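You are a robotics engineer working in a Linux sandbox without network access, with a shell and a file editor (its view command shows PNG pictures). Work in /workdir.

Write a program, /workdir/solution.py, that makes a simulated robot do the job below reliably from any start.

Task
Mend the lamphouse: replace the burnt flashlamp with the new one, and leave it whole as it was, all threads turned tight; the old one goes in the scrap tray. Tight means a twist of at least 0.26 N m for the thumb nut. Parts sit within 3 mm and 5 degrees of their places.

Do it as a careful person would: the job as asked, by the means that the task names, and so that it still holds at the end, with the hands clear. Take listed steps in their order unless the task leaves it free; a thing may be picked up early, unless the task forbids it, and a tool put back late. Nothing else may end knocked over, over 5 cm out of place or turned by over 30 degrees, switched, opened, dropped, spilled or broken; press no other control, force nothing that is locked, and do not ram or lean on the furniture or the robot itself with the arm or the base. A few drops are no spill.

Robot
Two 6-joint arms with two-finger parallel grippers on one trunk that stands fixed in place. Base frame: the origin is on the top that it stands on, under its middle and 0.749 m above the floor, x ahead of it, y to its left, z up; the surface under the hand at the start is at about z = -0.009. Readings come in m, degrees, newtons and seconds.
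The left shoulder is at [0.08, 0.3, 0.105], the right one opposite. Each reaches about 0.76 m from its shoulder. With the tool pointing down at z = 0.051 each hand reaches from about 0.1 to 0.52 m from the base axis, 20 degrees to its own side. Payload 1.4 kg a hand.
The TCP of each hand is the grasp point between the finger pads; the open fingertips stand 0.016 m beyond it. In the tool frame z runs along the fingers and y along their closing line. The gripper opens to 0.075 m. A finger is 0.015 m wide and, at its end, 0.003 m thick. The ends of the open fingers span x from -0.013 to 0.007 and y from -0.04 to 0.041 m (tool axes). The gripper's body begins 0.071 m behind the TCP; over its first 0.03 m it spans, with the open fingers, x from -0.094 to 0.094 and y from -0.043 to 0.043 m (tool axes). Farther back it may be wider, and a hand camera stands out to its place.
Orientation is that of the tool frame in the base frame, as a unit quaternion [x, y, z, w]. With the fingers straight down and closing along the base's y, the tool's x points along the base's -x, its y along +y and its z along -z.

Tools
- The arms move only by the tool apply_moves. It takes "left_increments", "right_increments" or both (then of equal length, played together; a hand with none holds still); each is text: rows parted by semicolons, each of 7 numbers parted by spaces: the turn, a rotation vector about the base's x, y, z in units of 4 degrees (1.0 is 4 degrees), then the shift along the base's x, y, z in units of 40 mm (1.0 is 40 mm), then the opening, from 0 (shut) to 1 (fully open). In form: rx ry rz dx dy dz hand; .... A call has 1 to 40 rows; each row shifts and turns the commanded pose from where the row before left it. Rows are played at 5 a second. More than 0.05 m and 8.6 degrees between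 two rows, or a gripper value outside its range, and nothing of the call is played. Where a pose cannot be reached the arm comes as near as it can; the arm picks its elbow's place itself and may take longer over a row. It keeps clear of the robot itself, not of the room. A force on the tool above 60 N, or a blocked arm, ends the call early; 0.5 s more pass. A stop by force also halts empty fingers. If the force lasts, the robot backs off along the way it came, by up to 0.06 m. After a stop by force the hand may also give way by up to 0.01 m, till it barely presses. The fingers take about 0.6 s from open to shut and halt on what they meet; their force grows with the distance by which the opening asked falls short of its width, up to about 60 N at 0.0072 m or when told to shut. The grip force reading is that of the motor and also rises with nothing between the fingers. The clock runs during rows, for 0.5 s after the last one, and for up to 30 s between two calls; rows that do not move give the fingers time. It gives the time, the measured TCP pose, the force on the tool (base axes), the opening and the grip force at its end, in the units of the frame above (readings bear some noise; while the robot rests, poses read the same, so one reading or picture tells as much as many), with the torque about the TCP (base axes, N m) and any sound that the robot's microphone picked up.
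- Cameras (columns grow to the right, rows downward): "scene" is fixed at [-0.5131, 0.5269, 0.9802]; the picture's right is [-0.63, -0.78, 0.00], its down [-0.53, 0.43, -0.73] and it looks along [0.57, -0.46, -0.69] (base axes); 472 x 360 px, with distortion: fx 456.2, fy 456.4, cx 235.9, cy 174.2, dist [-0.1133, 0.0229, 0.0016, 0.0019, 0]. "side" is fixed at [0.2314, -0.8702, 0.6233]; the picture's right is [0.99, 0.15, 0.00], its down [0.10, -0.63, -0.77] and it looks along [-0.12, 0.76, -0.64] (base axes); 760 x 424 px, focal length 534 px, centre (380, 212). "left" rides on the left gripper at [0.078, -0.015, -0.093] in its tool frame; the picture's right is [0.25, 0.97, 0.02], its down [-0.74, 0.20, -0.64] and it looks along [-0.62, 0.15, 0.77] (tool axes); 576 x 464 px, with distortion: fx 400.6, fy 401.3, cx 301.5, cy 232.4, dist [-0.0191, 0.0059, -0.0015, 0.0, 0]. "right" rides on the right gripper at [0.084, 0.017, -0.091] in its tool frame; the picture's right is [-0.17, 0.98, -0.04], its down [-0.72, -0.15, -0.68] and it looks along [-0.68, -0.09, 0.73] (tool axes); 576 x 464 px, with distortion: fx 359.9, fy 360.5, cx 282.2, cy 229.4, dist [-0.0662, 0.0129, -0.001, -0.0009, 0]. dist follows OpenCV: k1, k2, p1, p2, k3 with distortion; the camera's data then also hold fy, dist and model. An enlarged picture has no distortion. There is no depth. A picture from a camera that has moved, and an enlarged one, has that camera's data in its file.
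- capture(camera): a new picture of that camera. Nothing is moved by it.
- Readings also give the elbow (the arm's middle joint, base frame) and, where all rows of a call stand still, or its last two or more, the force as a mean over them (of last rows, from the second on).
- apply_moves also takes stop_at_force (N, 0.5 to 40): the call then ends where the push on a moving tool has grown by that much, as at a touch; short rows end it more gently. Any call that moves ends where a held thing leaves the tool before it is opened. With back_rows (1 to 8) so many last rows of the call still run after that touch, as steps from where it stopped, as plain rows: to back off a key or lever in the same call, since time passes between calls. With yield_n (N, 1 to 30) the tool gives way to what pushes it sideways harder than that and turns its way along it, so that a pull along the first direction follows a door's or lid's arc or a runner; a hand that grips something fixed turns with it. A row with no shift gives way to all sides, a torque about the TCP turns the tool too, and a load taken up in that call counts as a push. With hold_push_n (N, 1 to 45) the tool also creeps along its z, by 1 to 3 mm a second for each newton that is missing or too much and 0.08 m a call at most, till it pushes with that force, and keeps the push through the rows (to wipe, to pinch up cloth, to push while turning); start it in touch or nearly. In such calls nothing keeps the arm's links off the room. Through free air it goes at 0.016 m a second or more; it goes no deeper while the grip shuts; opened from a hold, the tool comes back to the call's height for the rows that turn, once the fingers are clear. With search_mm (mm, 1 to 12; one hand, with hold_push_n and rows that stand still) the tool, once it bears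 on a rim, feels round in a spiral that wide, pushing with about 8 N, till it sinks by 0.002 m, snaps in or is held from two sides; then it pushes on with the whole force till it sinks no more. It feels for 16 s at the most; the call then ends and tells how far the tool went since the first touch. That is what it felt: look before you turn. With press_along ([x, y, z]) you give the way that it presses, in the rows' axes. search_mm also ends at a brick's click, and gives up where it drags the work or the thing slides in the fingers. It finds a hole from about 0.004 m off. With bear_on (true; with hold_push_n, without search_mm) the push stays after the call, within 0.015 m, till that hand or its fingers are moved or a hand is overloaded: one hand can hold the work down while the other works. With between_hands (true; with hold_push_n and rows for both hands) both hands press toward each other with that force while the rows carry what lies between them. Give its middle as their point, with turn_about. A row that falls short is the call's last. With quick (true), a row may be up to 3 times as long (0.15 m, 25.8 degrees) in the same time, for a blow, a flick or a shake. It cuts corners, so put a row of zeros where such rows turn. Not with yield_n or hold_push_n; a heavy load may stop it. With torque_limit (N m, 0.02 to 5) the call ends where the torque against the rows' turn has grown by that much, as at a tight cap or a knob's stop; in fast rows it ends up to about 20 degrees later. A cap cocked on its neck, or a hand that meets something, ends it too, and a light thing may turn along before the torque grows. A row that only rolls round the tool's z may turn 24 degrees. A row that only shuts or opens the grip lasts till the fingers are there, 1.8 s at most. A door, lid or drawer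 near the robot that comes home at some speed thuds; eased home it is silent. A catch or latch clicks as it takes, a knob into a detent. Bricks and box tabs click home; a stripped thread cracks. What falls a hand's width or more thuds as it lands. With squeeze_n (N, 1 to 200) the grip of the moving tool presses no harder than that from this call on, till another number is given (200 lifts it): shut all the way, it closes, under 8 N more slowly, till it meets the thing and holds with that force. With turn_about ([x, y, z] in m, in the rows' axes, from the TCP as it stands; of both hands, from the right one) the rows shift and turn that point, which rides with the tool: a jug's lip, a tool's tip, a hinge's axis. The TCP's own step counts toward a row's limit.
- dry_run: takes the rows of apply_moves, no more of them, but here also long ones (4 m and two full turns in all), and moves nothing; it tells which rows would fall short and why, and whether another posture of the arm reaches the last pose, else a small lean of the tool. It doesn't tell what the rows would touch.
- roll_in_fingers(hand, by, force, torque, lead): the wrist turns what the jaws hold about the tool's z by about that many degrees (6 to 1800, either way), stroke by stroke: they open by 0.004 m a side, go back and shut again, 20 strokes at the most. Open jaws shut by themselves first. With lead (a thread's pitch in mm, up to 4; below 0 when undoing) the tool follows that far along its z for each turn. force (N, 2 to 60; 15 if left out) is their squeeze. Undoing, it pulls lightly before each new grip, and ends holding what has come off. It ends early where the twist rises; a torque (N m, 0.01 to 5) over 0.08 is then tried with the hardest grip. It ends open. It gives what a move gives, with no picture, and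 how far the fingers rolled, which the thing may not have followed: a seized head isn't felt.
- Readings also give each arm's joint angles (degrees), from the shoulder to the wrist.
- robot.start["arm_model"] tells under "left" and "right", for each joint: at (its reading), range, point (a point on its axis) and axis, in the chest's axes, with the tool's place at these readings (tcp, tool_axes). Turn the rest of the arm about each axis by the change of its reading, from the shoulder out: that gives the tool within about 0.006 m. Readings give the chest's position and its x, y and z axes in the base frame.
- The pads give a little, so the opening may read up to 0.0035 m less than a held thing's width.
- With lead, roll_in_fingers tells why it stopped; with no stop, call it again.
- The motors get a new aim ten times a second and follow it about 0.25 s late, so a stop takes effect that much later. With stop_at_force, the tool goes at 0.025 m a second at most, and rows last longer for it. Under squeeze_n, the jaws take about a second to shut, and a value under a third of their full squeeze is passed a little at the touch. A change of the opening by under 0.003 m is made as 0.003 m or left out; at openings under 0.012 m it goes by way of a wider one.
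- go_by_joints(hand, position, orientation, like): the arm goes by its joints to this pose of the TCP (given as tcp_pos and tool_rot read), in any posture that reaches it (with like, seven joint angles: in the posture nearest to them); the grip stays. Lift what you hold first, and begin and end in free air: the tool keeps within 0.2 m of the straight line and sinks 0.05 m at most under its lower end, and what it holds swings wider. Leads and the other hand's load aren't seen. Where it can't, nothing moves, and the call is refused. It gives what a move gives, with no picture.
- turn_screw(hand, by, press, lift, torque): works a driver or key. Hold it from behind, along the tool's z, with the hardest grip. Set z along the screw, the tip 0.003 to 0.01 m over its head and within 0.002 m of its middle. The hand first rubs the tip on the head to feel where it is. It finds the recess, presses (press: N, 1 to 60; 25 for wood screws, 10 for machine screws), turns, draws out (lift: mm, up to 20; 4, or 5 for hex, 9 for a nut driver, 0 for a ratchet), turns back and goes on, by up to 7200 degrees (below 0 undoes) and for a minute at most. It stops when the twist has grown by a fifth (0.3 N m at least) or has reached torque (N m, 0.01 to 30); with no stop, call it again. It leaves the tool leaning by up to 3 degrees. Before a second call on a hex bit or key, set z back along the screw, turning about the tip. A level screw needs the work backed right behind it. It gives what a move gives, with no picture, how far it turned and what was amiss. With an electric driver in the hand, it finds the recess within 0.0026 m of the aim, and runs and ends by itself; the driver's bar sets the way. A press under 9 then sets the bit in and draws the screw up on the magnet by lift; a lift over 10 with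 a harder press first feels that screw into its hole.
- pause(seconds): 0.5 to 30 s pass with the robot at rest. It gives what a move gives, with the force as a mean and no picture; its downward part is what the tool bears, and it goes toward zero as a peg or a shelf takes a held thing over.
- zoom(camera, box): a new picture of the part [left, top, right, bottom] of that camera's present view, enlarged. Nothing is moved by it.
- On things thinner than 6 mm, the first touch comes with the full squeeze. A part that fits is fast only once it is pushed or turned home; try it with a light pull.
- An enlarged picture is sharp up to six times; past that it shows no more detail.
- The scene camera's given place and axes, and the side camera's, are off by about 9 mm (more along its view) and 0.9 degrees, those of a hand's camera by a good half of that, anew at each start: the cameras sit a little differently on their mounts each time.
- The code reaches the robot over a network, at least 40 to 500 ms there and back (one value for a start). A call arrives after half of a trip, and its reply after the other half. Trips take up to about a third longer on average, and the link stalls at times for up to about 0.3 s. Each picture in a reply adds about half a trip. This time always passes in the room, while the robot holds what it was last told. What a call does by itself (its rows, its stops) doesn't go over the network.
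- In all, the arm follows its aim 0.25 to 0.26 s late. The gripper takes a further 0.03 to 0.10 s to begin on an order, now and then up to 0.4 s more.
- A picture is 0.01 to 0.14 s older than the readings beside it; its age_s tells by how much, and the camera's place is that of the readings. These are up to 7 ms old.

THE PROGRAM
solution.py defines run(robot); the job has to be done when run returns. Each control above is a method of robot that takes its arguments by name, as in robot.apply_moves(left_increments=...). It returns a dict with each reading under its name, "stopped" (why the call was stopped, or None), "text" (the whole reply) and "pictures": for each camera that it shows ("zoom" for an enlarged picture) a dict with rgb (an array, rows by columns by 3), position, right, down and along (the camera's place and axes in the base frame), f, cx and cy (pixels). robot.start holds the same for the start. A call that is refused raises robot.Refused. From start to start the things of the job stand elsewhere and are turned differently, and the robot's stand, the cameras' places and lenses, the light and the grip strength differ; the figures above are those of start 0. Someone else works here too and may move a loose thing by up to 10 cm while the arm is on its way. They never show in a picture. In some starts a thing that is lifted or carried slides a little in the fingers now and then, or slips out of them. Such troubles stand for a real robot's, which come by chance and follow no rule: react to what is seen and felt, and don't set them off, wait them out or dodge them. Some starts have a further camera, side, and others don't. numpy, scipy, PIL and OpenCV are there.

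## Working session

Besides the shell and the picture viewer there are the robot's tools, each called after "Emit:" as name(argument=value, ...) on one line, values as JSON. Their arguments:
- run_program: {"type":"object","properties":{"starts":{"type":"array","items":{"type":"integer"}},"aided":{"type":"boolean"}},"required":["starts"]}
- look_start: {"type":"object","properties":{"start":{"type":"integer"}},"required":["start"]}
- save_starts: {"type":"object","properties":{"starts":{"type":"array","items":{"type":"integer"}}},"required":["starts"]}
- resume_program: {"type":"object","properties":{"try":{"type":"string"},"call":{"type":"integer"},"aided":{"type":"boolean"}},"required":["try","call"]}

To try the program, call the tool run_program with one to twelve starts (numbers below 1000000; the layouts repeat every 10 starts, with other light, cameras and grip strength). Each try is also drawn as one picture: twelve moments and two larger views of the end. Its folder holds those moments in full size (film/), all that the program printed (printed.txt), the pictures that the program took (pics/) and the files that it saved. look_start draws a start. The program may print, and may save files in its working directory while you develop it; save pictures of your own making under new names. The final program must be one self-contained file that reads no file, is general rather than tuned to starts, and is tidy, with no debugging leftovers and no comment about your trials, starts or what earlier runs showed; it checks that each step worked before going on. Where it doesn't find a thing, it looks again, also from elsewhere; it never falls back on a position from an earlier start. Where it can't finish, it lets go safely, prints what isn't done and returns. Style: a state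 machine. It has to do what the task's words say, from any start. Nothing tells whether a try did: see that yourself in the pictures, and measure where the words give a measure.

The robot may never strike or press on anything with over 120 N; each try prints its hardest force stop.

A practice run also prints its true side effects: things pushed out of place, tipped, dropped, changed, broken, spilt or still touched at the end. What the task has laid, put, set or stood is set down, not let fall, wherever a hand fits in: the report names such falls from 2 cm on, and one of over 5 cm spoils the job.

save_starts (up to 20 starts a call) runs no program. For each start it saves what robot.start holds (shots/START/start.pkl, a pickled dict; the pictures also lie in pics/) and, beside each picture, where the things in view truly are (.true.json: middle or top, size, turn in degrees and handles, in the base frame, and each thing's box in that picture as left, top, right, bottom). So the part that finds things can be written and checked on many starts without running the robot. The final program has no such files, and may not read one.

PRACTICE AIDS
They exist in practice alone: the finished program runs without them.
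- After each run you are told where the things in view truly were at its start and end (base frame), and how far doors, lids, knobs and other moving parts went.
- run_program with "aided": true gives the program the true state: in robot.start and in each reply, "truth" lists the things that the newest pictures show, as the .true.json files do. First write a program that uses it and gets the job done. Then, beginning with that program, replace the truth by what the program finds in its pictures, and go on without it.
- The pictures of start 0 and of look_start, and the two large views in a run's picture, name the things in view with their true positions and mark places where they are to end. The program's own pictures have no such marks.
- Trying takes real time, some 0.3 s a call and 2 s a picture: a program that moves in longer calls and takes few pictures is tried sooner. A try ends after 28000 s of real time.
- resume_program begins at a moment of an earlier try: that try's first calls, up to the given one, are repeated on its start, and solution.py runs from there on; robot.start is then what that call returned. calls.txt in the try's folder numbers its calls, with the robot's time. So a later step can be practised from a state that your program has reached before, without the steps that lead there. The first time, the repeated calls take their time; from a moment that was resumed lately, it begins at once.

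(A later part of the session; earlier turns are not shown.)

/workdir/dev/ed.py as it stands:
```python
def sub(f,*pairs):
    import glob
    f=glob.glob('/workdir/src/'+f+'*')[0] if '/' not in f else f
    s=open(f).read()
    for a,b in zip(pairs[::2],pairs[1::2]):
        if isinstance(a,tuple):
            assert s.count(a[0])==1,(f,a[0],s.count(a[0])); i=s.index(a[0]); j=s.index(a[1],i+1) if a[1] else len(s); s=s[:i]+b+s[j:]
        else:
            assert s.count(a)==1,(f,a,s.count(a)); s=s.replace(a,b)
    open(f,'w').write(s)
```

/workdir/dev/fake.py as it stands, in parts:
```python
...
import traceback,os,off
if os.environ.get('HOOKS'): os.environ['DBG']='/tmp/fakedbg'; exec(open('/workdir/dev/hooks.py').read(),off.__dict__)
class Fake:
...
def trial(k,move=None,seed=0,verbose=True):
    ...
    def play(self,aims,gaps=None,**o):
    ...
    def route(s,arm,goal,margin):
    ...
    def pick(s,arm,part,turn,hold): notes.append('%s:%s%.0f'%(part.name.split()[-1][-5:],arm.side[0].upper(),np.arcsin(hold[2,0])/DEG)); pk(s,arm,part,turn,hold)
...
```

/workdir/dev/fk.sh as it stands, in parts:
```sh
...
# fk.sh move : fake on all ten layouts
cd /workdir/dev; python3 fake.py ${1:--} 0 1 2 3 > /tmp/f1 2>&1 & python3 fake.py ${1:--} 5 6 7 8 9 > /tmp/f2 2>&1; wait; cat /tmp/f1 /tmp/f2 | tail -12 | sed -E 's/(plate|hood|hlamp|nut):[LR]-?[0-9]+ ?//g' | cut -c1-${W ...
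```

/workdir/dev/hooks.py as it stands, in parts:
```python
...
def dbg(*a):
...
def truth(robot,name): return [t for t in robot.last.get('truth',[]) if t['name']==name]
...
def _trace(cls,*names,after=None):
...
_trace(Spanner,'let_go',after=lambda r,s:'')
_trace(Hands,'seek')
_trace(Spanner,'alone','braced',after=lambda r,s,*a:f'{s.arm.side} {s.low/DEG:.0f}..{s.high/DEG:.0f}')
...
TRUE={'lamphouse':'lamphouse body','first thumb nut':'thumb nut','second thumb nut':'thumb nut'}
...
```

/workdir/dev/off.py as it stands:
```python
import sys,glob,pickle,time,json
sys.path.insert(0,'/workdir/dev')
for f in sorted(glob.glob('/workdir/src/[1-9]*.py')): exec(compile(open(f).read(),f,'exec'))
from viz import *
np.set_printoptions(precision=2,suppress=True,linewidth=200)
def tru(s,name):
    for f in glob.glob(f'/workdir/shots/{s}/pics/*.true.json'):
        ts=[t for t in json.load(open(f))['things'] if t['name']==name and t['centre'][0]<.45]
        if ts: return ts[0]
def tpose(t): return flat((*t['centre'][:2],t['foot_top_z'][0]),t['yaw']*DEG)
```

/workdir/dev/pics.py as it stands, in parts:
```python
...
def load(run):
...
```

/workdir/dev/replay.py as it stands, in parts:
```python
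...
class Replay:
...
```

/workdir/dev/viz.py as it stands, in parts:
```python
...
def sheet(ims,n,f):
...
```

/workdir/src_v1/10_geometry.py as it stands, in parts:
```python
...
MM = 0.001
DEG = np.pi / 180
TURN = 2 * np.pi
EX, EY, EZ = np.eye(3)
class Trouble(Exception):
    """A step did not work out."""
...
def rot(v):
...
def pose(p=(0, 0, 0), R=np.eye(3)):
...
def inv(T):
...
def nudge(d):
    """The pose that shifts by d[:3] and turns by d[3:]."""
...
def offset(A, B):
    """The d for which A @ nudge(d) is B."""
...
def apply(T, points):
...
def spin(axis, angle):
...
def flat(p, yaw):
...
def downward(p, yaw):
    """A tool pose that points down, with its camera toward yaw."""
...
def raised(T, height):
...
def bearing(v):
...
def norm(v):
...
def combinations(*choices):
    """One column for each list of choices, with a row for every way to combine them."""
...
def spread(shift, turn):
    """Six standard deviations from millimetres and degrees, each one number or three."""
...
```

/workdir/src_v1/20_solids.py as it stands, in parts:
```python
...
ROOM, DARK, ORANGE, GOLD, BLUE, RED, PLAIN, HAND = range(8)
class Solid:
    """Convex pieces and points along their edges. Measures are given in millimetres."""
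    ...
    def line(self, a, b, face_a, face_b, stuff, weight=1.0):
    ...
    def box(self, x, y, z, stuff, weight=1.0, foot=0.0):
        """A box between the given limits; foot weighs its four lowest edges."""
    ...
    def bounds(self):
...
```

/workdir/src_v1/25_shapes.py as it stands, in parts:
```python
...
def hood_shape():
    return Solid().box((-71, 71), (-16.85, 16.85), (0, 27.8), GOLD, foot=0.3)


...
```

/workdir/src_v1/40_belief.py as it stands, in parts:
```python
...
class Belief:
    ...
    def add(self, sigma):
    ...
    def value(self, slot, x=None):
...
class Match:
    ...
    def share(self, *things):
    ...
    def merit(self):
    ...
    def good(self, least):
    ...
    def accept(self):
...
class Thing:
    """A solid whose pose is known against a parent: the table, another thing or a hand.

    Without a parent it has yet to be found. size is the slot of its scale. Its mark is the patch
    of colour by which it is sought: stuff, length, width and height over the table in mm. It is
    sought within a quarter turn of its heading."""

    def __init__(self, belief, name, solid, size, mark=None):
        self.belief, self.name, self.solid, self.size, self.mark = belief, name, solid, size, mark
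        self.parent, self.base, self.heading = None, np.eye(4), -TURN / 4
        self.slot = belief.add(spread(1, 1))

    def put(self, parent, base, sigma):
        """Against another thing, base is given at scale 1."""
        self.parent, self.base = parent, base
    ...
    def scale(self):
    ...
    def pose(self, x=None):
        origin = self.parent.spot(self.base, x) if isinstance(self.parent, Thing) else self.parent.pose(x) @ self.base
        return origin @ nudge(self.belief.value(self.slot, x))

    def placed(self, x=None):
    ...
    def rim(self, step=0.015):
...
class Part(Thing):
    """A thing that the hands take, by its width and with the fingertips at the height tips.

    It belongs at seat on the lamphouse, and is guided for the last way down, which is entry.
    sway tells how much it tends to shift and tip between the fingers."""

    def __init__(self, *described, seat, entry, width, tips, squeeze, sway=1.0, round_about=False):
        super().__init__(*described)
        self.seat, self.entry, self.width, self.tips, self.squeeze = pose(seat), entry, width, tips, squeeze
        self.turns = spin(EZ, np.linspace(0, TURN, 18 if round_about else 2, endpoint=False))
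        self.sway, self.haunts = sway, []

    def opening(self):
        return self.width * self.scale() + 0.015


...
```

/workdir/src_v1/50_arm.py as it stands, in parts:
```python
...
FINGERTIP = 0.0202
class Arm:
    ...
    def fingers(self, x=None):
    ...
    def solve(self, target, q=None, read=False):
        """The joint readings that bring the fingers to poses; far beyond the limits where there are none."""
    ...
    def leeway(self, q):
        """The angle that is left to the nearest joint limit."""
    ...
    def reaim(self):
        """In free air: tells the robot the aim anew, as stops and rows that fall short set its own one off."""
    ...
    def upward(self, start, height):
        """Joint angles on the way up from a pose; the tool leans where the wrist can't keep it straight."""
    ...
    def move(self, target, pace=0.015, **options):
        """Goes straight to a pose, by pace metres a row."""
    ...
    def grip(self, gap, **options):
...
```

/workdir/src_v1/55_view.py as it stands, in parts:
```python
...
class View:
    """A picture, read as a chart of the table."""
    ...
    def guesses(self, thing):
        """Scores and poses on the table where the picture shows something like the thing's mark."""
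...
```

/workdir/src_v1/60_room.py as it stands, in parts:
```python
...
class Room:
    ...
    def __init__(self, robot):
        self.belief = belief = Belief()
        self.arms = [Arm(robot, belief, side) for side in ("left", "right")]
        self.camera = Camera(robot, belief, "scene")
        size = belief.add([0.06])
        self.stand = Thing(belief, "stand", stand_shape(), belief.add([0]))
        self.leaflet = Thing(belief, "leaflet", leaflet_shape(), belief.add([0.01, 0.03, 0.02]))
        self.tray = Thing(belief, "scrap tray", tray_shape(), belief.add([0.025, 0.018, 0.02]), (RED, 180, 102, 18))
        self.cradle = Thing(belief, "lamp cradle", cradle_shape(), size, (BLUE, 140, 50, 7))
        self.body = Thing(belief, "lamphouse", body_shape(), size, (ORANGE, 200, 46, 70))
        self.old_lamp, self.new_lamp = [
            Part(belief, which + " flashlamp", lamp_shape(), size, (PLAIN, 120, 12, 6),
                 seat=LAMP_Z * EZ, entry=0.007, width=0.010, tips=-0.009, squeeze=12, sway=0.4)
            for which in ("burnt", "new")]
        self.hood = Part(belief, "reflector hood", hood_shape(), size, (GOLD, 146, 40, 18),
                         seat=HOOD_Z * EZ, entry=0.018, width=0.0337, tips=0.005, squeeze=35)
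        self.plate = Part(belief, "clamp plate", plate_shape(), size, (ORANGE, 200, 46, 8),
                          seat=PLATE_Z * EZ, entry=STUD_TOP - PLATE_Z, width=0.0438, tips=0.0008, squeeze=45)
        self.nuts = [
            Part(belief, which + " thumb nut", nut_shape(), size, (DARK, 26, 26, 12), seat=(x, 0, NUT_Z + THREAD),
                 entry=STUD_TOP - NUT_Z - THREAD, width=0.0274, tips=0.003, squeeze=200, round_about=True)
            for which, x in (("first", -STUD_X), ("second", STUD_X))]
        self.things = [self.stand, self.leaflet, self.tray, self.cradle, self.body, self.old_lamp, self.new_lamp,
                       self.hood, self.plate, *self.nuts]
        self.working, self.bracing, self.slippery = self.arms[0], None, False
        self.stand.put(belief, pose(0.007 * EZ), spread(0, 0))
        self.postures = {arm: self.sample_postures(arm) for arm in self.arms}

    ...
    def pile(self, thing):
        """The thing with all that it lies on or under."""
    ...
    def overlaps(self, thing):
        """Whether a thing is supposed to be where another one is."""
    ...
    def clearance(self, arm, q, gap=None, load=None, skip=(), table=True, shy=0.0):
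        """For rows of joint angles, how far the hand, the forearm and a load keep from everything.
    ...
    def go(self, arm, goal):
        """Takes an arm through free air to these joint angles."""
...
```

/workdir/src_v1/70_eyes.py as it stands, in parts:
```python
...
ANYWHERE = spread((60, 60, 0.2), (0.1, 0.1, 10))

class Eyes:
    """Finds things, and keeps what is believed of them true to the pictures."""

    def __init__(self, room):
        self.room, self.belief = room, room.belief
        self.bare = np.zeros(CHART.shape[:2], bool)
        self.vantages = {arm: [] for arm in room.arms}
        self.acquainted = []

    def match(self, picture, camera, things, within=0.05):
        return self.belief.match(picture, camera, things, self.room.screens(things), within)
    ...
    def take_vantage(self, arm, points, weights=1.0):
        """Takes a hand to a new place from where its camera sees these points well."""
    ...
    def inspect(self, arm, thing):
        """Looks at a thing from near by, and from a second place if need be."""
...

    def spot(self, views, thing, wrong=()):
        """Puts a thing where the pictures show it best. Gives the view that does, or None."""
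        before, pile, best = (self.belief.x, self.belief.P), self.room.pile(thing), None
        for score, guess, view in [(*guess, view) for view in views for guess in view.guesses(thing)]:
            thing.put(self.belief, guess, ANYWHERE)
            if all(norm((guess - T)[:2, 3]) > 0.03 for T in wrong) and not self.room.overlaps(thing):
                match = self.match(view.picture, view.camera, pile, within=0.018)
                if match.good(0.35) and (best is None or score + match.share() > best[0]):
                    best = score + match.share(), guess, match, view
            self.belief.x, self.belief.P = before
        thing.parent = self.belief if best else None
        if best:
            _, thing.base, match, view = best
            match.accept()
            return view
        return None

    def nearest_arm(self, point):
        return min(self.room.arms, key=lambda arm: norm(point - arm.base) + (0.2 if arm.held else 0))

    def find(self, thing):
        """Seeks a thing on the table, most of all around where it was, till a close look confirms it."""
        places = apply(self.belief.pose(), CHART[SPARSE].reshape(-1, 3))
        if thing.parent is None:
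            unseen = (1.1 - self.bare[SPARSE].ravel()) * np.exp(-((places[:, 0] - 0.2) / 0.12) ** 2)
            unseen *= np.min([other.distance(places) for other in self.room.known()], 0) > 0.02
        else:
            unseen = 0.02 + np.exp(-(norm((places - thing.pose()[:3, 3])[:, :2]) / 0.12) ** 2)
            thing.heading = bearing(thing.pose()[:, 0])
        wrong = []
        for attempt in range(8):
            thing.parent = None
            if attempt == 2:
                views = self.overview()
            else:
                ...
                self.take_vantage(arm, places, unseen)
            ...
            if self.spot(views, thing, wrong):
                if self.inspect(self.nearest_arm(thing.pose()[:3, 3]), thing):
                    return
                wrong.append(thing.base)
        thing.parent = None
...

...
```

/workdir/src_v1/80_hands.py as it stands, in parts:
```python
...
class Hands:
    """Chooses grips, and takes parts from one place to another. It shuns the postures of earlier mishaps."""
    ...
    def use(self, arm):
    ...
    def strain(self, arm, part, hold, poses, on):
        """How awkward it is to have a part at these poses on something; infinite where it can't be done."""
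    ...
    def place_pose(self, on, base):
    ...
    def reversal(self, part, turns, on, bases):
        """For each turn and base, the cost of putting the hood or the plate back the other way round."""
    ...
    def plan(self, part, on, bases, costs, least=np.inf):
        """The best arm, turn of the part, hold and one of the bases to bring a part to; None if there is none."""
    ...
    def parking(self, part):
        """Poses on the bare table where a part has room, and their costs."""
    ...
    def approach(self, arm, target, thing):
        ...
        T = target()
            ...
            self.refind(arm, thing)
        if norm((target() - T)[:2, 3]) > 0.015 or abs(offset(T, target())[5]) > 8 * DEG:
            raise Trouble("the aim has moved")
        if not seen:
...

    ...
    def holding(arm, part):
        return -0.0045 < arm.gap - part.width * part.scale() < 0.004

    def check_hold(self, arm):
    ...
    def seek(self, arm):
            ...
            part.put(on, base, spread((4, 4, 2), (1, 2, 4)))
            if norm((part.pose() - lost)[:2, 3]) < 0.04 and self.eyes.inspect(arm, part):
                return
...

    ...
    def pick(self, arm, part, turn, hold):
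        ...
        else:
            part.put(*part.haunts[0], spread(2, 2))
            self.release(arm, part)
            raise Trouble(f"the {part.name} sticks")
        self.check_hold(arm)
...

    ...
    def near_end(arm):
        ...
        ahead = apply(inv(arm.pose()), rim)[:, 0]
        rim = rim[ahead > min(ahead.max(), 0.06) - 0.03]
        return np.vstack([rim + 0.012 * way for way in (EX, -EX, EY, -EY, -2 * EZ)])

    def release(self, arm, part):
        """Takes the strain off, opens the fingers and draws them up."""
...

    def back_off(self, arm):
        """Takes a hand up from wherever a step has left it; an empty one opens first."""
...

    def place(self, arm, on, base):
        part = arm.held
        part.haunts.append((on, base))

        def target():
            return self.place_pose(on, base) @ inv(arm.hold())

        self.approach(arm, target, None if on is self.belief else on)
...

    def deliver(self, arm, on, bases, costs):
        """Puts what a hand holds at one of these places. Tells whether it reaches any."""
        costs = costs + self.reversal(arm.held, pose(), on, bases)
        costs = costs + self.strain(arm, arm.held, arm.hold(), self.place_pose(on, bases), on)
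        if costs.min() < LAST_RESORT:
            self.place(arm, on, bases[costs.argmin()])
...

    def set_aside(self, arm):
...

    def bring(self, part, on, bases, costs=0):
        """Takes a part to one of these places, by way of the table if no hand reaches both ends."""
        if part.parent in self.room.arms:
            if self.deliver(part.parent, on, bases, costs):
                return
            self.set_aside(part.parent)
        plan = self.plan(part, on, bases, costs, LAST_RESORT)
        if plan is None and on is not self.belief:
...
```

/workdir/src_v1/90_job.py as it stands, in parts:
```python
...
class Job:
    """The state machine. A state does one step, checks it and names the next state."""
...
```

View /workdir/view/m.png

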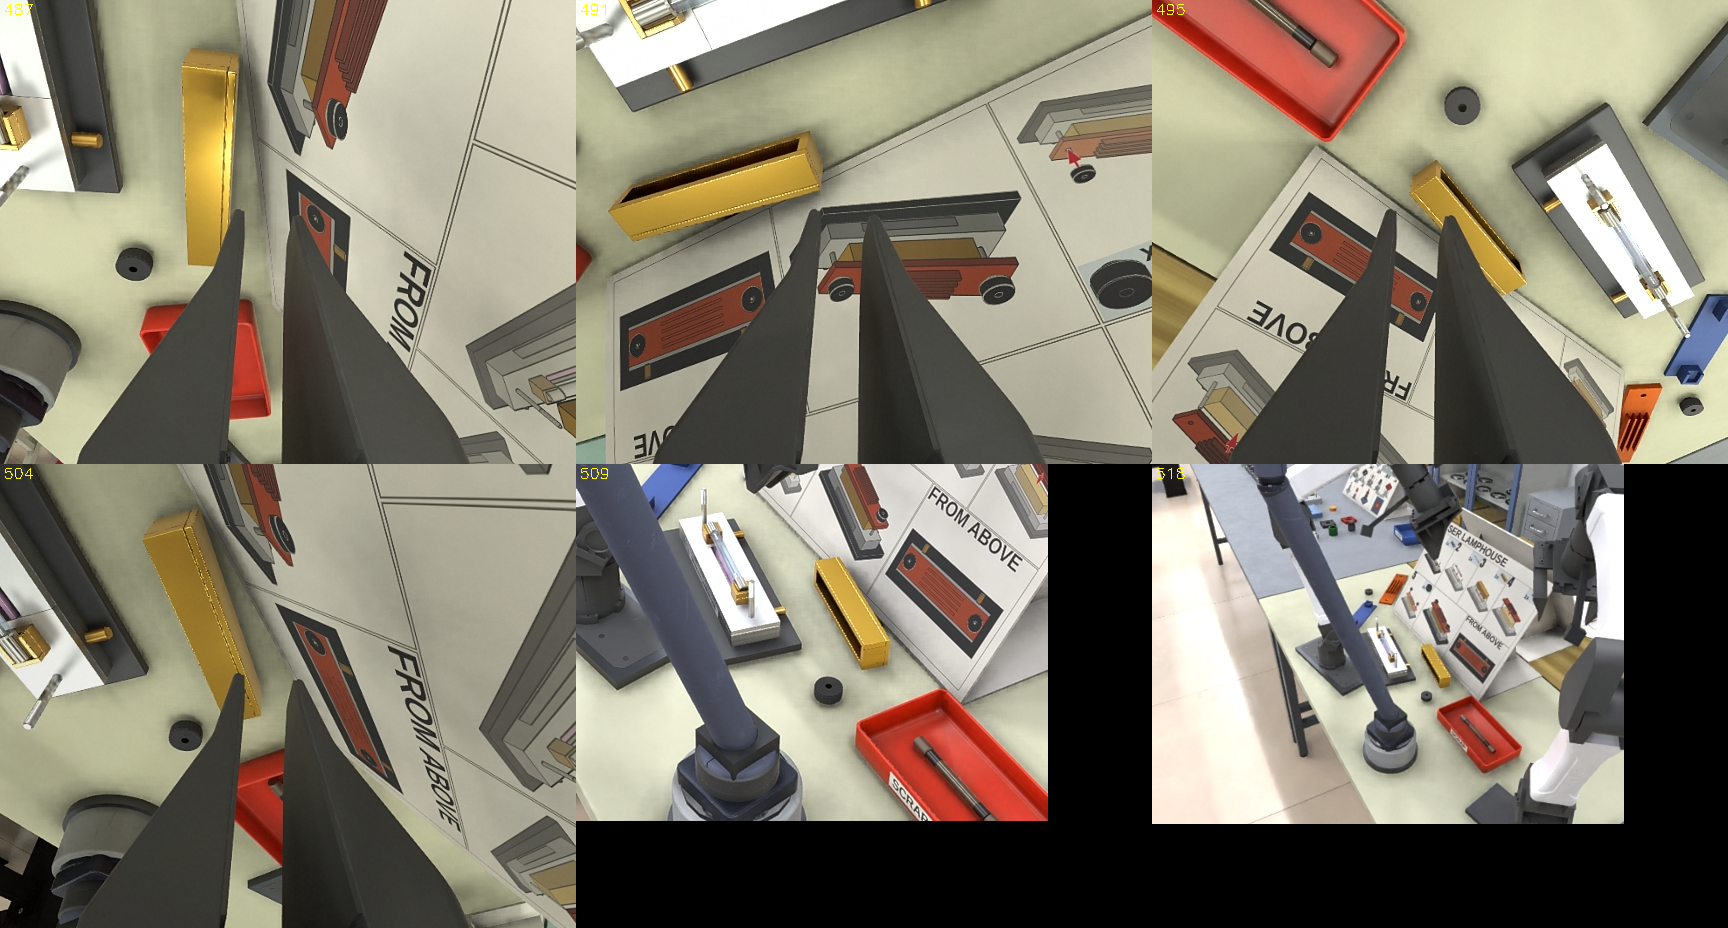

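```bash
cd /workdir && python3 - <<'E'
exec(open('/workdir/dev/ed.py').read())
sub('25','''    return Solid().box((-71, 71), (-16.85, 16.85), (0, 27.8), GOLD, foot=0.3)
''','''    hood = Solid().box((-71, 71), (-16.85, 16.85), (0, 27.8), GOLD, foot=0.3)
    for side in (-1, 1):
        hood.line((-65, side * 9.9, 0), (65, side * 9.9, 0), -EZ, -EZ, PLAIN)
        hood.line((side * 65, -9.9, 0), (side * 65, 9.9, 0), -EZ, -EZ, PLAIN)
    return hood
''')
sub('40','''    sought within a quarter turn of its heading."""
''','''    sought within a quarter turn of its heading. On the table it lies in one of its rests: turned
    by a yaw, and tipped about its own x by a tilt."""
''','''        self.slot = belief.add(spread(1, 1))
''','''        self.rests, self.tilt = [(0, 0)], 0
        self.slot = belief.add(spread(1, 1))
''','''        return origin @ nudge(self.belief.value(self.slot, x))
''','''        return origin @ nudge(self.belief.value(self.slot, x)) @ self.tipped(self.tilt * (self.parent is self.belief))

    def middle(self):
        return np.mean(self.solid.bounds(), 0) * self.scale()

    def tipped(self, tilt):
        """Its pose on the table at this tilt, against the pose in which it would stand there."""
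        if not tilt:
            return np.eye(4)
        T = spin(EX, tilt) @ pose(-self.middle())
        return raised(T, -apply(T, self.solid.corners * self.scale())[:, 2].min())
''','''    sway tells how much it tends to shift and tip between the fingers."""
''','''    sway tells how much it tends to shift and tip between the fingers. Its heaves are the ways to
    tip it back: the hand's yaw against it, the hand's lean as it grips, and how far it can turn."""
''','''        self.sway, self.haunts = sway, []
''','''        self.sway, self.haunts, self.heaves = sway, [], []
''')
sub('60','''        self.things = [self.stand,''','''        self.hood.rests = np.array([(0, 0), (0, 90), (0, -90), (0, 180)]) * DEG
        self.hood.heaves = np.array([(0, 0, 65), (180, 0, 65)]) * DEG
        for nut in self.nuts:
            nut.rests = np.array([(0, 0), (0, 180), *zip(*combinations(range(0, 360, 30), [41, 90]))]) * DEG
            nut.heaves = np.array([(90, 33, 73), (-90, 40, 73), (90, 0, 41), (-90, 8, 41)]) * DEG
        self.things = [self.stand,''')
sub('70',('    def spot(self, views','    def nearest_arm'),'''    def suppose(self, thing, place, rest):
        yaw, thing.tilt = rest
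        thing.put(self.belief, place @ spin(EZ, yaw), ANYWHERE)

    def try_rests(self, view, thing, place):
        """A match for each way in which a thing can lie at a place on the table."""
        for rest in thing.rests:
            self.suppose(thing, place, rest)
            yield self.match(view.picture, view.camera, self.room.pile(thing), within=0.018)

    def spot(self, views, thing, wrong=()):
        """Puts a thing where the pictures show it best. Gives the view that does, or None."""
        found = []
        for score, place, view in [(*guess, view) for view in views for guess in view.guesses(thing)]:
            self.suppose(thing, place, thing.rests[0])
            if all(norm((place - T)[:2, 3]) > 0.03 for T in wrong) and not self.room.overlaps(thing):
                found += [(score + match.share(), place, rest, match, view)
                          for rest, match in zip(thing.rests, self.try_rests(view, thing, place)) if match.good(0.35)]
        if not found:
            thing.parent = None
            return None
        _, place, rest, match, view = max(found, key=lambda each: each[0])
        self.suppose(thing, place, rest)
        match.accept()
        return view

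    def study(self, arm, thing):
        """Makes out from several sides which way up a thing lies. Tells whether it is seen at all."""
        if len(thing.rests) > 1 and thing.parent is self.belief:
            place, merits = flat(apply(thing.pose(), thing.middle()) * (1, 1, 0), bearing(thing.pose()[:, 0])), 0
            for _ in range(3):
                self.take_vantage(arm, thing.rim(0.04))
                matches = list(self.try_rests(View(self.room, arm.camera, surroundings(thing.rim())), thing, place))
                merits = merits + np.array([match.merit() for match in matches])
                self.suppose(thing, place, thing.rests[merits.argmax()])
                if matches[merits.argmax()].good(0.35):
                    matches[merits.argmax()].accept()
        return self.inspect(arm, thing)

''','''                if self.inspect(self.nearest_arm(thing.pose()[:3, 3]), thing):
                    return
                wrong''','''                if self.study(self.nearest_arm(thing.pose()[:3, 3]), thing):
                    return
                wrong''','''

class Eyes:''','''

def surroundings(points):
    return np.vstack([points + 0.012 * way for way in (EX, -EX, EY, -EY, -2 * EZ)])


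class Eyes:''')
sub('80','''        rim = rim[ahead > min(ahead.max(), 0.06) - 0.03]
        return np.vstack([rim + 0.012 * way for way in (EX, -EX, EY, -EY, -2 * EZ)])
''','''        return surroundings(rim[ahead > min(ahead.max(), 0.06) - 0.03])
''','''        if norm((target() - T)[:2, 3]) > 0.015 or abs(offset(T, target())[5]) > 8 * DEG:
''','''        if norm((target() - T)[:2, 3]) > 0.015 or (np.abs(offset(T, target())[3:]) / DEG > (20, 20, 8)).any():
''','''        return -0.0045 < arm.gap - part.width * part.scale() < 0.004
''','''        return (-0.01 if part.tilt else -0.0045) < arm.gap - part.width * part.scale() < 0.004
''','''< 0.04 and self.eyes.inspect(arm, part):''','''< 0.04 and self.eyes.study(arm, part):''',
'''    def back_off(self, arm):''','''    def let_sink(self, arm, part):
        """Draws the fingers out along their length from a part on its edge, and sees on which face it ends."""
        arm.play([arm.q + arm.sag] * 3, arm.gap + 0.008)
        arm.held = None
        arm.move(arm.pose() @ pose(-0.04 * EZ), pace=0.004)
        self.eyes.find(part)

    def back_off(self, arm):''',
'''            return self.place_pose(on, base) @ inv(arm.hold())
''','''            return self.place_pose(on, base) @ part.tipped(part.tilt) @ inv(arm.hold())
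''','''        self.release(arm, part)
        if not (self.eyes.look''','''        if part.tilt:
            self.let_sink(arm, part)
            return
        self.release(arm, part)
        if not (self.eyes.look''',
'''        costs = costs + self.reversal(arm.held, pose(), on, bases)
        costs = costs + self.strain(arm, arm.held, arm.hold(), self.place_pose(on, bases), on)
''','''        part = arm.held
        costs = costs + self.reversal(part, pose(), on, bases)
        costs = costs + self.strain(arm, part, arm.hold(), self.place_pose(on, bases) @ part.tipped(part.tilt), on)
''','''    def bring(self, part, on, bases, costs=0):
        """Takes a part to one of these places, by way of the table if no hand reaches both ends."""
        if part.parent in self.room.arms:
            if self.deliver(part.parent, on, bases, costs):
                return
            self.set_aside(part.parent)
''','''    def tip_back(self, part):
        """Turns a part that has fallen over toward its foot, so far that it sinks onto the next face."""
        plans, (bases, costs) = [], self.parking(part)
        turns = part.turns if part.tilt > 170 * DEG else part.turns[:1]
        for yaw, lean, swing in part.heaves:
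            tilt = part.tilt - np.clip(part.tilt, -swing, swing)
            hold = inv(pose(part.middle()) @ spin(EX, lean - part.tilt) @ downward((FINGERTIP - 0.004) * EZ, yaw))
            for arm in self.room.arms:
                taking = self.strain(arm, part, hold, part.pose() @ turns, self.belief)
                laying = costs + self.strain(arm, part, hold, self.belief.pose() @ bases @ part.tipped(tilt), self.belief)
                plans.append((taking.min() + laying.min() + 6 * abs(tilt),
                              arm, turns[taking.argmin()], hold, bases[laying.argmin()], tilt))
        cost, arm, turn, hold, base, tilt = min(plans, key=lambda plan: plan[0])
        if not np.isfinite(cost):
            raise Trouble(f"no hand can stand the {part.name} up")
        self.use(arm)
        self.pick(arm, part, turn, hold)
        part.tilt = tilt
        self.place(arm, self.belief, base)

    def stand_up(self, part):
        for _ in range(4):
            if part.tilt:
                self.tip_back(part)
        if part.tilt:
            raise Trouble(f"the {part.name} doesn't stand up")

    def bring(self, part, on, bases, costs=0):
        """Takes a part to one of these places, by way of the table if no hand reaches both ends."""
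        if part.parent in self.room.arms:
            if not part.tilt and self.deliver(part.parent, on, bases, costs):
                return
            self.set_aside(part.parent)
        self.stand_up(part)
''')
E
cd dev && HOOKS=1 python3 fake.py - 1 | cut -c1-250
```

```text
1 None 1 ok sim 800s cpu 19s clear 10 rows 865 strokeL255 strokeL260 plate:L0 hood:L8 hlamp:L0 hlamp:L0 hood:L8 plate:L0 nut:L0 nut:L0
```

```bash
cd /workdir && python3 - <<'E'
exec(open('/workdir/dev/ed.py').read())
sub('70',('    def study(self','    def nearest_arm'),'''    def study(self, arm, thing):
        """Makes out from several sides which way up a thing lies. Tells whether it is seen at all."""
        if len(thing.rests) == 1 or thing.parent is not self.belief:
            return self.inspect(arm, thing)
        place, shares = flat(apply(thing.pose(), thing.middle()) * (1, 1, 0), bearing(thing.pose()[:, 0])), []
        for _ in range(3):
            self.take_vantage(arm, thing.rim(0.04))
            matches = list(self.try_rests(View(self.room, arm.camera, surroundings(thing.rim())), thing, place))
            shares.append([match.share() for match in matches])
            best = np.sum(shares, 0).argmax()
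            self.suppose(thing, place, thing.rests[best])
            if matches[best].good(0.35):
                matches[best].accept()
        return np.median(shares, 0)[best] > 0.55

''')
sub('/workdir/dev/hooks.py',"_trace(Hands,'seek')","""_trace(Hands,'seek','tip_back','let_sink')
def _tr(t,rb):
    ts=truth(rb,TRUE.get(t.name,t.name)); c=apply(t.pose(),t.middle())
    b=min(ts,key=lambda u:norm(u['centre']-c)) if ts else None
    return f"tilt {t.tilt/DEG:.0f} at {np.round(c/MM)}"+(f" TRUE tilt {b['tilt']} d {np.round((c-b['centre'])/MM)}" if b else '')
_trace(Eyes,'study',after=lambda r,s,a,t:_tr(t,a.robot))""")
E
cat > dev/drop.py <<'E'
# induced drops: MODE 'bare' = over a free place, tilted at random; 'route' = anywhere on the way
MODE='bare'; DROP_STATES={3,4,6,9,10,11,12}; DONE=set(); RNG=[None]
_ap=Hands.approach
def _ap2(self,arm,target,thing):
    job=JOB[0]; part=arm.held
    if RNG[0] is None: RNG[0]=np.random.default_rng(int(abs(arm.camera.lens.focal[0])*1000)+NCALL[0])
    rng=RNG[0]
    if not part or job.state in DONE or job.state not in DROP_STATES: return _ap(self,arm,target,thing)
    DONE.add(job.state)
    if MODE=='bare':
        bases,costs=self.parking(part); costs=costs-2*norm((bases-part.pose())[:,:2,3])*0.5
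        for k in np.argsort(costs)[:150]:
            tip=spin(EX,rng.choice([-1,1])*rng.uniform(20,60)*DEG) if part is self.room.hood else spin(rot(rng.uniform(0,TURN)*EZ)[0],rng.uniform(10,60 if part in self.room.nuts else 15)*DEG)
            q=arm.solve(raised(self.belief.pose()@bases[k]@tip,0.095)@inv(arm.hold()))
            if arm.leeway(q)>3*DEG and self.room.clearance(arm,q[None])[0]>0.025: break
        else: return _ap(self,arm,target,thing)
        self.room.go(arm,q); path=np.array([arm.aim]*2)
    else:
        T=target(); top=max([e.rim()[:,2].max() for e in self.room.pile(thing)]) if thing else -np.inf
        if arm.adrift: arm.reaim()
        path=self.room.route(arm,arm.upward(T,max(top+FINGERTIP+0.02-T[2,3],0.035))[-1],0.01)
        path=path[:max(3,int(rng.uniform(.3,1)*len(path)))]+arm.sag
    dbg('DROP',part.name,np.round(apply(arm.pose(q=path[-2])@arm.hold(),part.middle())/MM))
    arm.play(path,[0]*(len(path)-2)+[part.opening()]*2); arm.grip(0); arm.grip(0); arm.aim,arm.adrift=arm.q,True
    dbg('LANDED',[(t['centre'],t['tilt']) for t in truth(arm.robot,TRUE.get(part.name,part.name))])
    raise Trouble('D')
Hands.approach=_ap2
_print=print
def print(*a):
    if not str(a[0]).endswith(': D.'): _print(*a)
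E
cat > dev/t20.py <<'E'
# planning test of tip_back on the kinematic fake
import fake; from fake import *
_fit=Job.fit
def fit(s,part):
    if len(part.rests)>1 and part.parent is s.room.belief:
        rng=s.room.belief.random
        for rep in range(3):
            s.eyes.suppose(part,part.base,part.rests[rng.integers(1,len(part.rests))] if rep else (0,np.pi)); log.append('|%s'%part.name[-3:]); s.hands.stand_up(part)
    _fit(s,part)
Job.fit=fit; log=[]
def find(s,t):
    a=abs(t.tilt)/DEG; log.append('%.0f'%(t.tilt/DEG)); t.tilt=np.sign(t.tilt)*(90 if a>72 else 41 if a>34 else 0)*DEG
    s.take_vantage(s.nearest_arm(t.pose()[:3,3]),t.rim(.04))
Eyes.find=find
for k in map(int,sys.argv[1:]): trial(k,None,k); print(' '.join(log)); log.clear()
E
cd dev; (python3 t20.py 0 1 2 3 > /tmp/a 2>&1 & python3 t20.py 5 6 7 8 9 > /tmp/b 2>&1; wait; cat /tmp/a /tmp/b | sed -E 's/(plate|hood|hlamp|nut):[LR]-?[0-9]+ ?//g' | cut -c1-260)
```

```text
0 None 0 FAIL fit the reflector hood: there is no free way for the right hand sim 409s cpu 20s clear 12 rows 633 strokeR250 strokeL210 
|ood
1 None 1 FAIL fit the reflector hood: no hand can stand the reflector hood up sim 455s cpu 22s clear 10 rows 658 strokeL255 strokeL260 
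|ood 115 25 |ood 25 |ood
2 None 2 FAIL fit the reflector hood: no hand can stand the reflector hood up sim 444s cpu 27s clear 1 rows 717 strokeR250 strokeL190 route left c=12 rows=28 3.2s route left c=1 rows=23 1.2s
|ood 115
3 None 3 FAIL fit the reflector hood: no hand can stand the reflector hood up sim 377s cpu 16s clear 6 rows 500 strokeL200 strokeL260 
|ood
5 None 5 FAIL fit the reflector hood: no hand can stand the reflector hood up sim 372s cpu 18s clear 10 rows 512 strokeL240 strokeL250 route left c=26 rows=34 2.1s 
|ood
6 None 6 FAIL fit the reflector hood: no hand can stand the reflector hood up sim 370s cpu 19s clear 8 rows 502 strokeL240 strokeL250 
|ood
7 None 7 FAIL fit the reflector hood: no hand can stand the reflector hood up sim 442s cpu 21s clear 0 rows 638 route left c=0 rows=11 0.6s strokeL185 route left c=0 rows=6 0.1s strokeL255 
|ood 115 25 |ood
8 None 8 FAIL fit the reflector hood: no hand can stand the reflector hood up sim 375s cpu 16s clear 11 rows 488 strokeL235 strokeL245 
|ood
9 None 9 FAIL fit the reflector hood: no hand can stand the reflector hood up sim 438s cpu 16s clear 11 rows 602 strokeL245 strokeL250 
|ood 115 25 |ood 25 |ood
```

```bash
cd /workdir/dev && cat > t21.py <<'E'
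import fake; from fake import *
class Stop(Exception): pass
def fit(s,part):
    if part is s.room.hood:
        H=s.hands; B=s.room.belief; bases,costs=H.parking(part); out=[]
        for t0 in (90,180):
          for sw in (65,55):
            part.tilt=t0*DEG; tilt=part.tilt-sw*DEG; row=[]
            for yaw in (0,np.pi):
              hold=inv(pose(part.middle())@spin(EX,-part.tilt)@downward((FINGERTIP-.004)*EZ,yaw))
              for arm in s.room.arms:
                P=B.pose()@bases@part.tipped(tilt); T=P@inv(hold); near=norm((T[:,:3,3]-arm.base)[:,:2])<.62
                q=arm.solve(T[near]); conv=q[:,0]<6; viol=(np.minimum(q-arm.limits[:,0],arm.limits[:,1]-q)<0)[conv]
                row.append((int(near.sum()),int(conv.sum()),viol.sum(0).tolist(),int((arm.leeway(q)>0).sum()),int(np.isfinite(H.strain(arm,part,hold,P,B)).sum())))
            print(t0,sw,*row)
        print(s.room.arms[0].limits.T/DEG); raise Stop
    _fit(s,part)
_fit=Job.fit; Job.fit=fit
for k in map(int,sys.argv[1:]):
    try: trial(k,None,k)
    except Stop: pass
E
python3 t21.py 5 3
```

```text
90 65 (329, 197, [0, 0, 0, 35, 0, 37], 129, 0) (372, 336, [0, 2, 30, 126, 0, 70], 113, 57) (329, 195, [0, 0, 0, 28, 0, 71], 99, 0) (372, 343, [0, 2, 43, 141, 0, 79], 93, 0)
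90 55 (330, 199, [0, 0, 0, 31, 0, 56], 125, 0) (372, 345, [0, 2, 11, 110, 0, 89], 138, 72) (330, 195, [0, 0, 0, 24, 0, 81], 91, 0) (372, 358, [0, 1, 17, 118, 0, 95], 135, 2)
180 65 (329, 197, [0, 0, 0, 35, 0, 37], 129, 0) (372, 336, [0, 2, 30, 126, 0, 70], 113, 58) (329, 195, [0, 0, 0, 28, 0, 71], 99, 0) (372, 343, [0, 2, 43, 142, 0, 79], 92, 0)
180 55 (330, 199, [0, 0, 0, 31, 0, 56], 125, 1) (372, 345, [0, 2, 11, 111, 0, 89], 137, 72) (330, 195, [0, 0, 0, 24, 0, 81], 91, 0) (372, 358, [0, 1, 16, 118, 0, 95], 135, 2)
[[-148.  -88.    2.  -88.    2. -118.]
 [ 173.  118.  175.   88.  178.  118.]]
90 65 (394, 206, [0, 5, 13, 30, 0, 29], 134, 0) (399, 354, [0, 1, 49, 129, 0, 99], 90, 48) (394, 210, [0, 8, 23, 32, 0, 58], 109, 0) (399, 357, [0, 1, 35, 139, 0, 51], 135, 4)
90 55 (395, 202, [0, 0, 11, 30, 0, 34], 128, 3) (399, 360, [0, 0, 27, 118, 0, 113], 109, 70) (395, 207, [0, 1, 16, 30, 0, 63], 101, 1) (399, 363, [0, 0, 19, 122, 0, 79], 152, 9)
180 65 (394, 206, [0, 5, 13, 30, 0, 29], 134, 0) (399, 354, [0, 1, 49, 131, 0, 99], 88, 48) (394, 209, [0, 8, 23, 31, 0, 57], 109, 0) (399, 357, [0, 1, 35, 139, 0, 51], 135, 5)
180 55 (395, 202, [0, 0, 11, 30, 0, 34], 128, 3) (399, 360, [0, 0, 26, 119, 0, 113], 109, 70) (395, 207, [0, 1, 16, 30, 0, 63], 101, 1) (399, 363, [0, 0, 19, 123, 0, 79], 151, 9)
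[[-148.  -88.    2.  -88.    2. -118.]
 [ 173.  118.  175.   88.  178.  118.]]
```

```bash
cd /workdir/dev && cat > t21.py <<'E'
import fake; from fake import *
class Stop(Exception): pass
def fit(s,part):
    if part is s.room.hood:
        H=s.hands; B=s.room.belief; bases,costs=H.parking(part); out=[]
        for sw in (50,42,35,30):
            part.tilt=90*DEG; tilt=part.tilt-sw*DEG; row=[]
            for arm in s.room.arms:
              for yaw in (0,np.pi):
                hold=inv(pose(part.middle())@spin(EX,-part.tilt)@downward((FINGERTIP-.004)*EZ,yaw))
                P=B.pose()@bases@part.tipped(tilt)
                row.append('%d%s'%((H.strain(arm,part,hold,P,B)<3).sum(),'*'*int(np.isfinite(H.strain(arm,part,hold,part.pose()[None],B))[0])))
            out.append(f'{sw}: '+' '.join(row))
        print(k,*out,sep=' | '); raise Stop
    _fit(s,part)
_fit=Job.fit; Job.fit=fit
for k in map(int,sys.argv[1:]):
    try: trial(k,None,k)
    except Stop: pass
E
(python3 t21.py 0 1 2 3 > /tmp/a 2>&1 & python3 t21.py 5 6 7 8 9 > /tmp/b 2>&1; wait; cat /tmp/a /tmp/b)
```

```text
0 | 50: 3 56 19* 0 | 42: 13 65 33* 0 | 35: 22 77 40* 0 | 30: 33 82 41* 0
1 | 50: 0* 4 95* 11* | 42: 0* 16 107* 39* | 35: 2* 21 126* 59* | 30: 3* 23 133* 67*
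2 | 50: 2* 6 0 0 | 42: 13* 68 0 0 | 35: 32* 121 0 0 | 30: 45* 116 0 0
3 | 50: 0* 0* 82 4 | 42: 0* 1* 101 22 | 35: 0* 11* 130 51 | 30: 2* 11* 129 62
5 | 50: 0* 0 75 4 | 42: 1* 4 97 17 | 35: 4* 8 114 28 | 30: 9* 14 111 27
6 | 50: 0* 0 54 1 | 42: 3* 1 66 14 | 35: 6* 16 95 31 | 30: 8* 18 97 37
7 | 50: 0 3* 70* 4 | 42: 0 4* 87* 9 | 35: 7 9* 106* 23 | 30: 10 11* 111* 32
8 | 50: 0* 1 52 2 | 42: 0* 5 65 7 | 35: 3* 13 81 22 | 30: 6* 19 89 25
9 | 50: 0* 5* 78 14 | 42: 0* 8* 94 30 | 35: 0* 8* 116 50 | 30: 0* 9* 114 52
```

```bash
cd /workdir && python3 - <<'E'
exec(open('/workdir/dev/ed.py').read())
sub('60','''np.array([(0, 0, 65), (180, 0, 65)]) * DEG''','''np.transpose(combinations([0, 180], [0, -15, 15], [35, 45])) * DEG''',
'[(90, 33, 73), (-90, 40, 73), (90, 0, 41), (-90, 8, 41)]','[(90, -33, 73), (-90, 40, 73), (90, 0, 41), (90, -20, 41), (-90, 20, 41)]')
sub('80','''            hold = inv(pose(part.middle()) @ spin(EX, lean - part.tilt) @ downward((FINGERTIP - 0.004) * EZ, yaw))
''','''            tool = spin(EZ, yaw) @ spin(EY, lean) @ downward((FINGERTIP - 0.004) * EZ, 0)
            hold = inv(pose(part.middle()) @ spin(EX, -part.tilt) @ tool)
''','''        """Draws the fingers out along their length from a part on its edge, and sees on which face it ends."""
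''','''        """Draws the fingers off a part on its edge so that the upper one helps it over, and sees how it ends up."""
''','''        arm.move(arm.pose() @ pose(-0.04 * EZ), pace=0.004)
''','''        arm.move(arm.pose() @ pose((0, -0.03 * arm.pose()[2, 1], -0.035)), pace=0.004)
''')
s=open('/workdir/dev/t20.py').read().replace("t.tilt=np.sign(t.tilt)*(90 if a>72 else 41 if a>34 else 0)*DEG","t.tilt=np.sign(t.tilt)*(90 if a>72 else 41 if a>34 and 'nut' in t.name else 0)*DEG")
open('/workdir/dev/t20.py','w').write(s)
E
cd dev; (python3 t20.py 0 1 2 3 > /tmp/a 2>&1 & python3 t20.py 5 6 7 8 9 > /tmp/b 2>&1; wait; cat /tmp/a /tmp/b | sed -E 's/(plate|hood|hlamp|nut):[LR]-?[0-9]+ ?//g' | cut -c1-260)
```

```text
0 None 0 FAIL fit the reflector hood: there is no room for the right hand sim 423s cpu 25s clear 12 rows 653 strokeR250 strokeL210 route right c=12 rows=31 2.0s 
|ood 135
1 None 1 FAIL screw on the first thumb nut: no hand can stand the first thumb nut up sim 633s cpu 39s clear 1 rows 1009 strokeL255 strokeL260 route right c=1 rows=13 0.5s 
|ood 135 45 |ood 45 |ood 45 |nut 107 17 |nut 17 |nut
2 None 2 FAIL fit the reflector hood: no hand can stand the reflector hood up sim 468s cpu 31s clear 2 rows 749 strokeR250 strokeL190 route left c=12 rows=28 2.6s route left c=11 rows=20 2.1s route left c=2 rows=11 0.8s
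|ood 135 45 |ood
3 None 3 ok sim 1227s cpu 60s clear 6 rows 1572 strokeL200 strokeL260 route left c=19 rows=28 3.2s 
|ood 145 55 |ood -55 |ood 145 45 |nut 107 49 |nut 17 |nut 49 |nut 107 49 |nut |nut 17
5 None 5 FAIL screw on the first thumb nut: no hand can stand the first thumb nut up sim 560s cpu 35s clear 9 rows 826 strokeL240 strokeL250 route left c=26 rows=34 2.1s 
|ood 135 45 |ood 45 |ood 45 |nut 107
6 None 6 FAIL fit the reflector hood: no hand can stand the reflector hood up sim 395s cpu 26s clear 8 rows 546 strokeL240 strokeL250 
|ood 145
7 None 7 FAIL screw on the first thumb nut: no hand can stand the first thumb nut up sim 643s cpu 43s clear -0 rows 1007 route left c=0 rows=11 0.7s strokeL185 route left c=0 rows=6 0.2s strokeL255 route left c=23 rows=31 2.2s route right c=-0 rows=16 0.3s rou
|ood 135 45 |ood -45 |ood 135 45 |nut 107
8 None 8 FAIL screw on the first thumb nut: no hand can stand the first thumb nut up sim 589s cpu 39s clear 10 rows 843 strokeL235 strokeL245 
|ood 135 45 |ood -55 |ood 135 45 |nut 107
9 None 9 FAIL fit the reflector hood: no hand can stand the reflector hood up sim 388s cpu 18s clear 12 rows 524 strokeL245 strokeL250 
|ood 135
```

```bash
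cd /workdir && python3 - <<'E'
exec(open('/workdir/dev/ed.py').read())
sub('80',('    def tip_back','    def stand_up'),'''    def tip_back(self, part):
        """Turns a part that has fallen over toward its foot, at a place from where it can be taken again."""
        def strain(arm, hold, poses):
            return self.strain(arm, part, hold, poses, self.belief)

        def hold_at(tilt, yaw, lean):
            tool = spin(EZ, yaw) @ spin(EY, lean) @ downward((FINGERTIP - 0.004) * EZ, 0)
            return inv(pose(part.middle()) @ spin(EX, -tilt) @ tool)

        plans, (bases, costs) = [], self.parking(part)
        places, turns = self.belief.pose() @ bases, part.turns if part.tilt > 170 * DEG else part.turns[:1]
        ways = [(arm, *heave) for arm in self.room.arms for heave in part.heaves]
        costs = costs + 2 * np.min([strain(arm, hold_at(0, yaw, lean), places) for arm, yaw, lean, _ in ways], 0)
        for arm, yaw, lean, swing in ways:
            hold, tilt = hold_at(part.tilt, yaw, lean), part.tilt - np.clip(part.tilt, -swing, swing)
            taking, laying = strain(arm, hold, part.pose() @ turns), costs + strain(arm, hold, places @ part.tipped(tilt))
            plans.append((taking.min() + laying.min() + 6 * abs(tilt),
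                          arm, turns[taking.argmin()], hold, bases[laying.argmin()], tilt))
        cost, arm, turn, hold, base, tilt = min(plans, key=lambda plan: plan[0])
        if not np.isfinite(cost):
            raise Trouble(f"no hand can stand the {part.name} up")
        self.use(arm)
        self.pick(arm, part, turn, hold)
        part.tilt = tilt
        self.place(arm, self.belief, base)

''')
s=open('/workdir/dev/t20.py').read().replace("log.append('%.0f'%(t.tilt/DEG))","log.append('%.0f@%d,%d'%(t.tilt/DEG,*t.pose()[:2,3]*100))")
s=s.replace("for k in map(int,sys.argv[1:]): trial(k,None,k); print(' '.join(log)); log.clear()","""ims=[]
for k in map(int,sys.argv[1:]): ims.append(trial(k%40,None,k)); print(' '.join(log)); log.clear()
sheet(ims,3,'/workdir/view/t%s.png'%sys.argv[1])""")
open('/workdir/dev/t20.py','w').write(s)
E
cd dev; cat > t20.sh <<'E'
cd /workdir/dev; python3 t20.py ${1}0 ${1}1 ${1}2 ${1}3 > /tmp/a 2>&1 & python3 t20.py ${1}5 ${1}6 ${1}7 ${1}8 ${1}9 > /tmp/b 2>&1; wait; cat /tmp/a /tmp/b | sed -E 's/(plate|hood|hlamp|nut):[LR]-?[0-9]+ ?//g; s/ sim .*//' | cut -c1-260
E
bash t20.sh
```

```text
0 None 0 ok
|ood 135@42,-37 45@42,-37 |ood -45@45,-37 |ood 45@42,-37 |nut 107@26,27 17@27,28 |nut |nut 49@24,25 |nut 107@38,-44 17@39,-43 |nut |nut
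1 None 1 ok
|ood 135@30,-16 45@29,-16 |ood 45@29,-18 |ood 45@29,-18 |nut 107@35,52 17@35,52 |nut |nut |nut 107@26,-15 49@27,-18 |nut 49@28,-21 |nut 17@26,-20
2 None 2 FAIL screw on the second thumb nut: no hand can stand the second thumb nut up
|ood 145@28,27 45@27,29 |ood 45@28,30 |ood 135@27,29 45@28,29 |nut 107@32,34 49@34,33 |nut |nut 49@34,33 |nut 107@44,-40 49@32,-32 |nut
3 None 3 ok
|ood 145@26,26 55@25,26 |ood -55@25,23 |ood 145@25,25 55@26,27 |nut 107@39,47 49@39,48 |nut 17@38,47 |nut 49@39,47 |nut 107@30,47 49@33,47 |nut |nut 17@34,48
5 None 5 FAIL fit the reflector hood: the left hand can't reach
|ood 135@31,45 45@33,45 |ood
6 None 6 ok
|ood 145@12,12 55@19,31 |ood -45@30,-22 |ood 45@33,-24 |nut 107@30,44 17@31,44 |nut 17@19,42 |nut 139@19,40 49@28,31 |nut 107@31,46 49@33,44 |nut 49@37,44 |nut
7 None 7 FAIL screw on the first thumb nut: no hand can bring the first thumb nut there
|ood 135@34,-26 45@34,-27 |ood -45@35,-27 |ood 135@34,-26 45@34,-26 |nut 107@31,-29 49@32,-27 |nut 17@34,-30 |nut 107@36,-29 49@34,-29
8 None 8 FAIL screw on the first thumb nut: the left hand can't reach
|ood 135@41,40 45@39,40 |ood -55@38,40 |ood 135@39,42 45@40,40 |nut
9 None 9 ok
|ood 135@29,-18 45@29,-18 |ood 135@26,-19 45@27,-21 |ood -45@32,-19 |nut 107@35,49 49@33,49 |nut |nut |nut 107@28,-22 49@27,-24 |nut |nut
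```

```bash
cd /workdir && python3 dev/build.py dev/hooks.py dev/drop.py STOP=13 && cd dev && HOOKS=1 python3 fake.py - 1 | cut -c1-150 && NEW=1 python3 - <<'E'
# offline check of spot/try_rests on the real pictures of start 61
import os,sys; sys.argv=['x']
from replay import *
run,L,files,n0=load('022_start61'); G={'__name__':'solution'}
exec(compile(''.join(open(f).read() for f in sorted(glob.glob('/workdir/src/*.py'))+['/workdir/dev/hooks.py']),'b','exec'),G)
rb=G['Rec'](Replay(L,files,n0,480,496)); G['NCALL'][0]=480; job=G['load_state'](rb,open(f'{run}/state480.pkl','rb').read())
for t in job.room.things: t.rests,t.tilt=[(0,0)],0
h=job.room.hood; h.solid=G['hood_shape'](); sp=G['Eyes'].spot
def spot(s,v,t,*a): t.rests=np.array([(0,0),(0,90),(0,-90),(0,180)])*np.pi/180; r=sp(s,v,t,*a); print(t.tilt); raise Done
G['Eyes'].spot=spot
try: job.run()
except Done: pass
os.system('tail -14 /tmp/dbg.txt')
E
```

```text
built for run 24
1 None 1 ok sim 800s cpu 19s clear 10 rows 865 strokeL255 strokeL260 plate:L0 hood:L8 hlamp:L0 hlamp:L0 hood:L8 plate:L0 nut:L0 nut:L0
[491 679s]    go L
[496 684s]    ~fit left 0.69 z=1.6 d=4.8mm/1.1 | hood=0.69/29
[496 684s]    ~fit left 0.93 z=0.5 d=2.6mm/1.6 | hood=0.93/34
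[496 684s]    ~fit left 0.78 z=0.4 d=4.0mm/1.8 | hood=0.78/31
[496 684s]    ~fit left 0.57 z=0.9 d=8.3mm/4.5 | hood=0.57/34
[496 684s]    ~fit left 0.39 z=0.5 d=19.7mm/2.3 | hood=0.39/26
[496 684s]    ~fit left 0.76 z=0.4 d=31.4mm/2.3 | hood=0.76/25
[496 684s]    ~fit left 0.52 z=0.4 d=31.5mm/2.3 | hood=0.52/28
[496 684s]    ~fit left 0.58 z=0.4 d=29.8mm/2.3 | hood=0.58/30
[496 684s]    ~fit scene 0.64 z=0.4 d=22.6mm/0.9 | hood=0.64/30
[496 684s]    ~fit scene 0.90 z=1.1 d=21.5mm/1.1 | hood=0.90/36
[496 684s]    ~fit scene 0.79 z=1.0 d=21.8mm/1.3 | hood=0.79/31
[496 684s]    ~fit scene 0.51 z=1.0 d=54.6mm/4.1 | hood=0.51/35
[496 684s]   spot reflector_hood ->  (array([222.9, 120.2,   4.2]), 66)
1.5707963267948966
```

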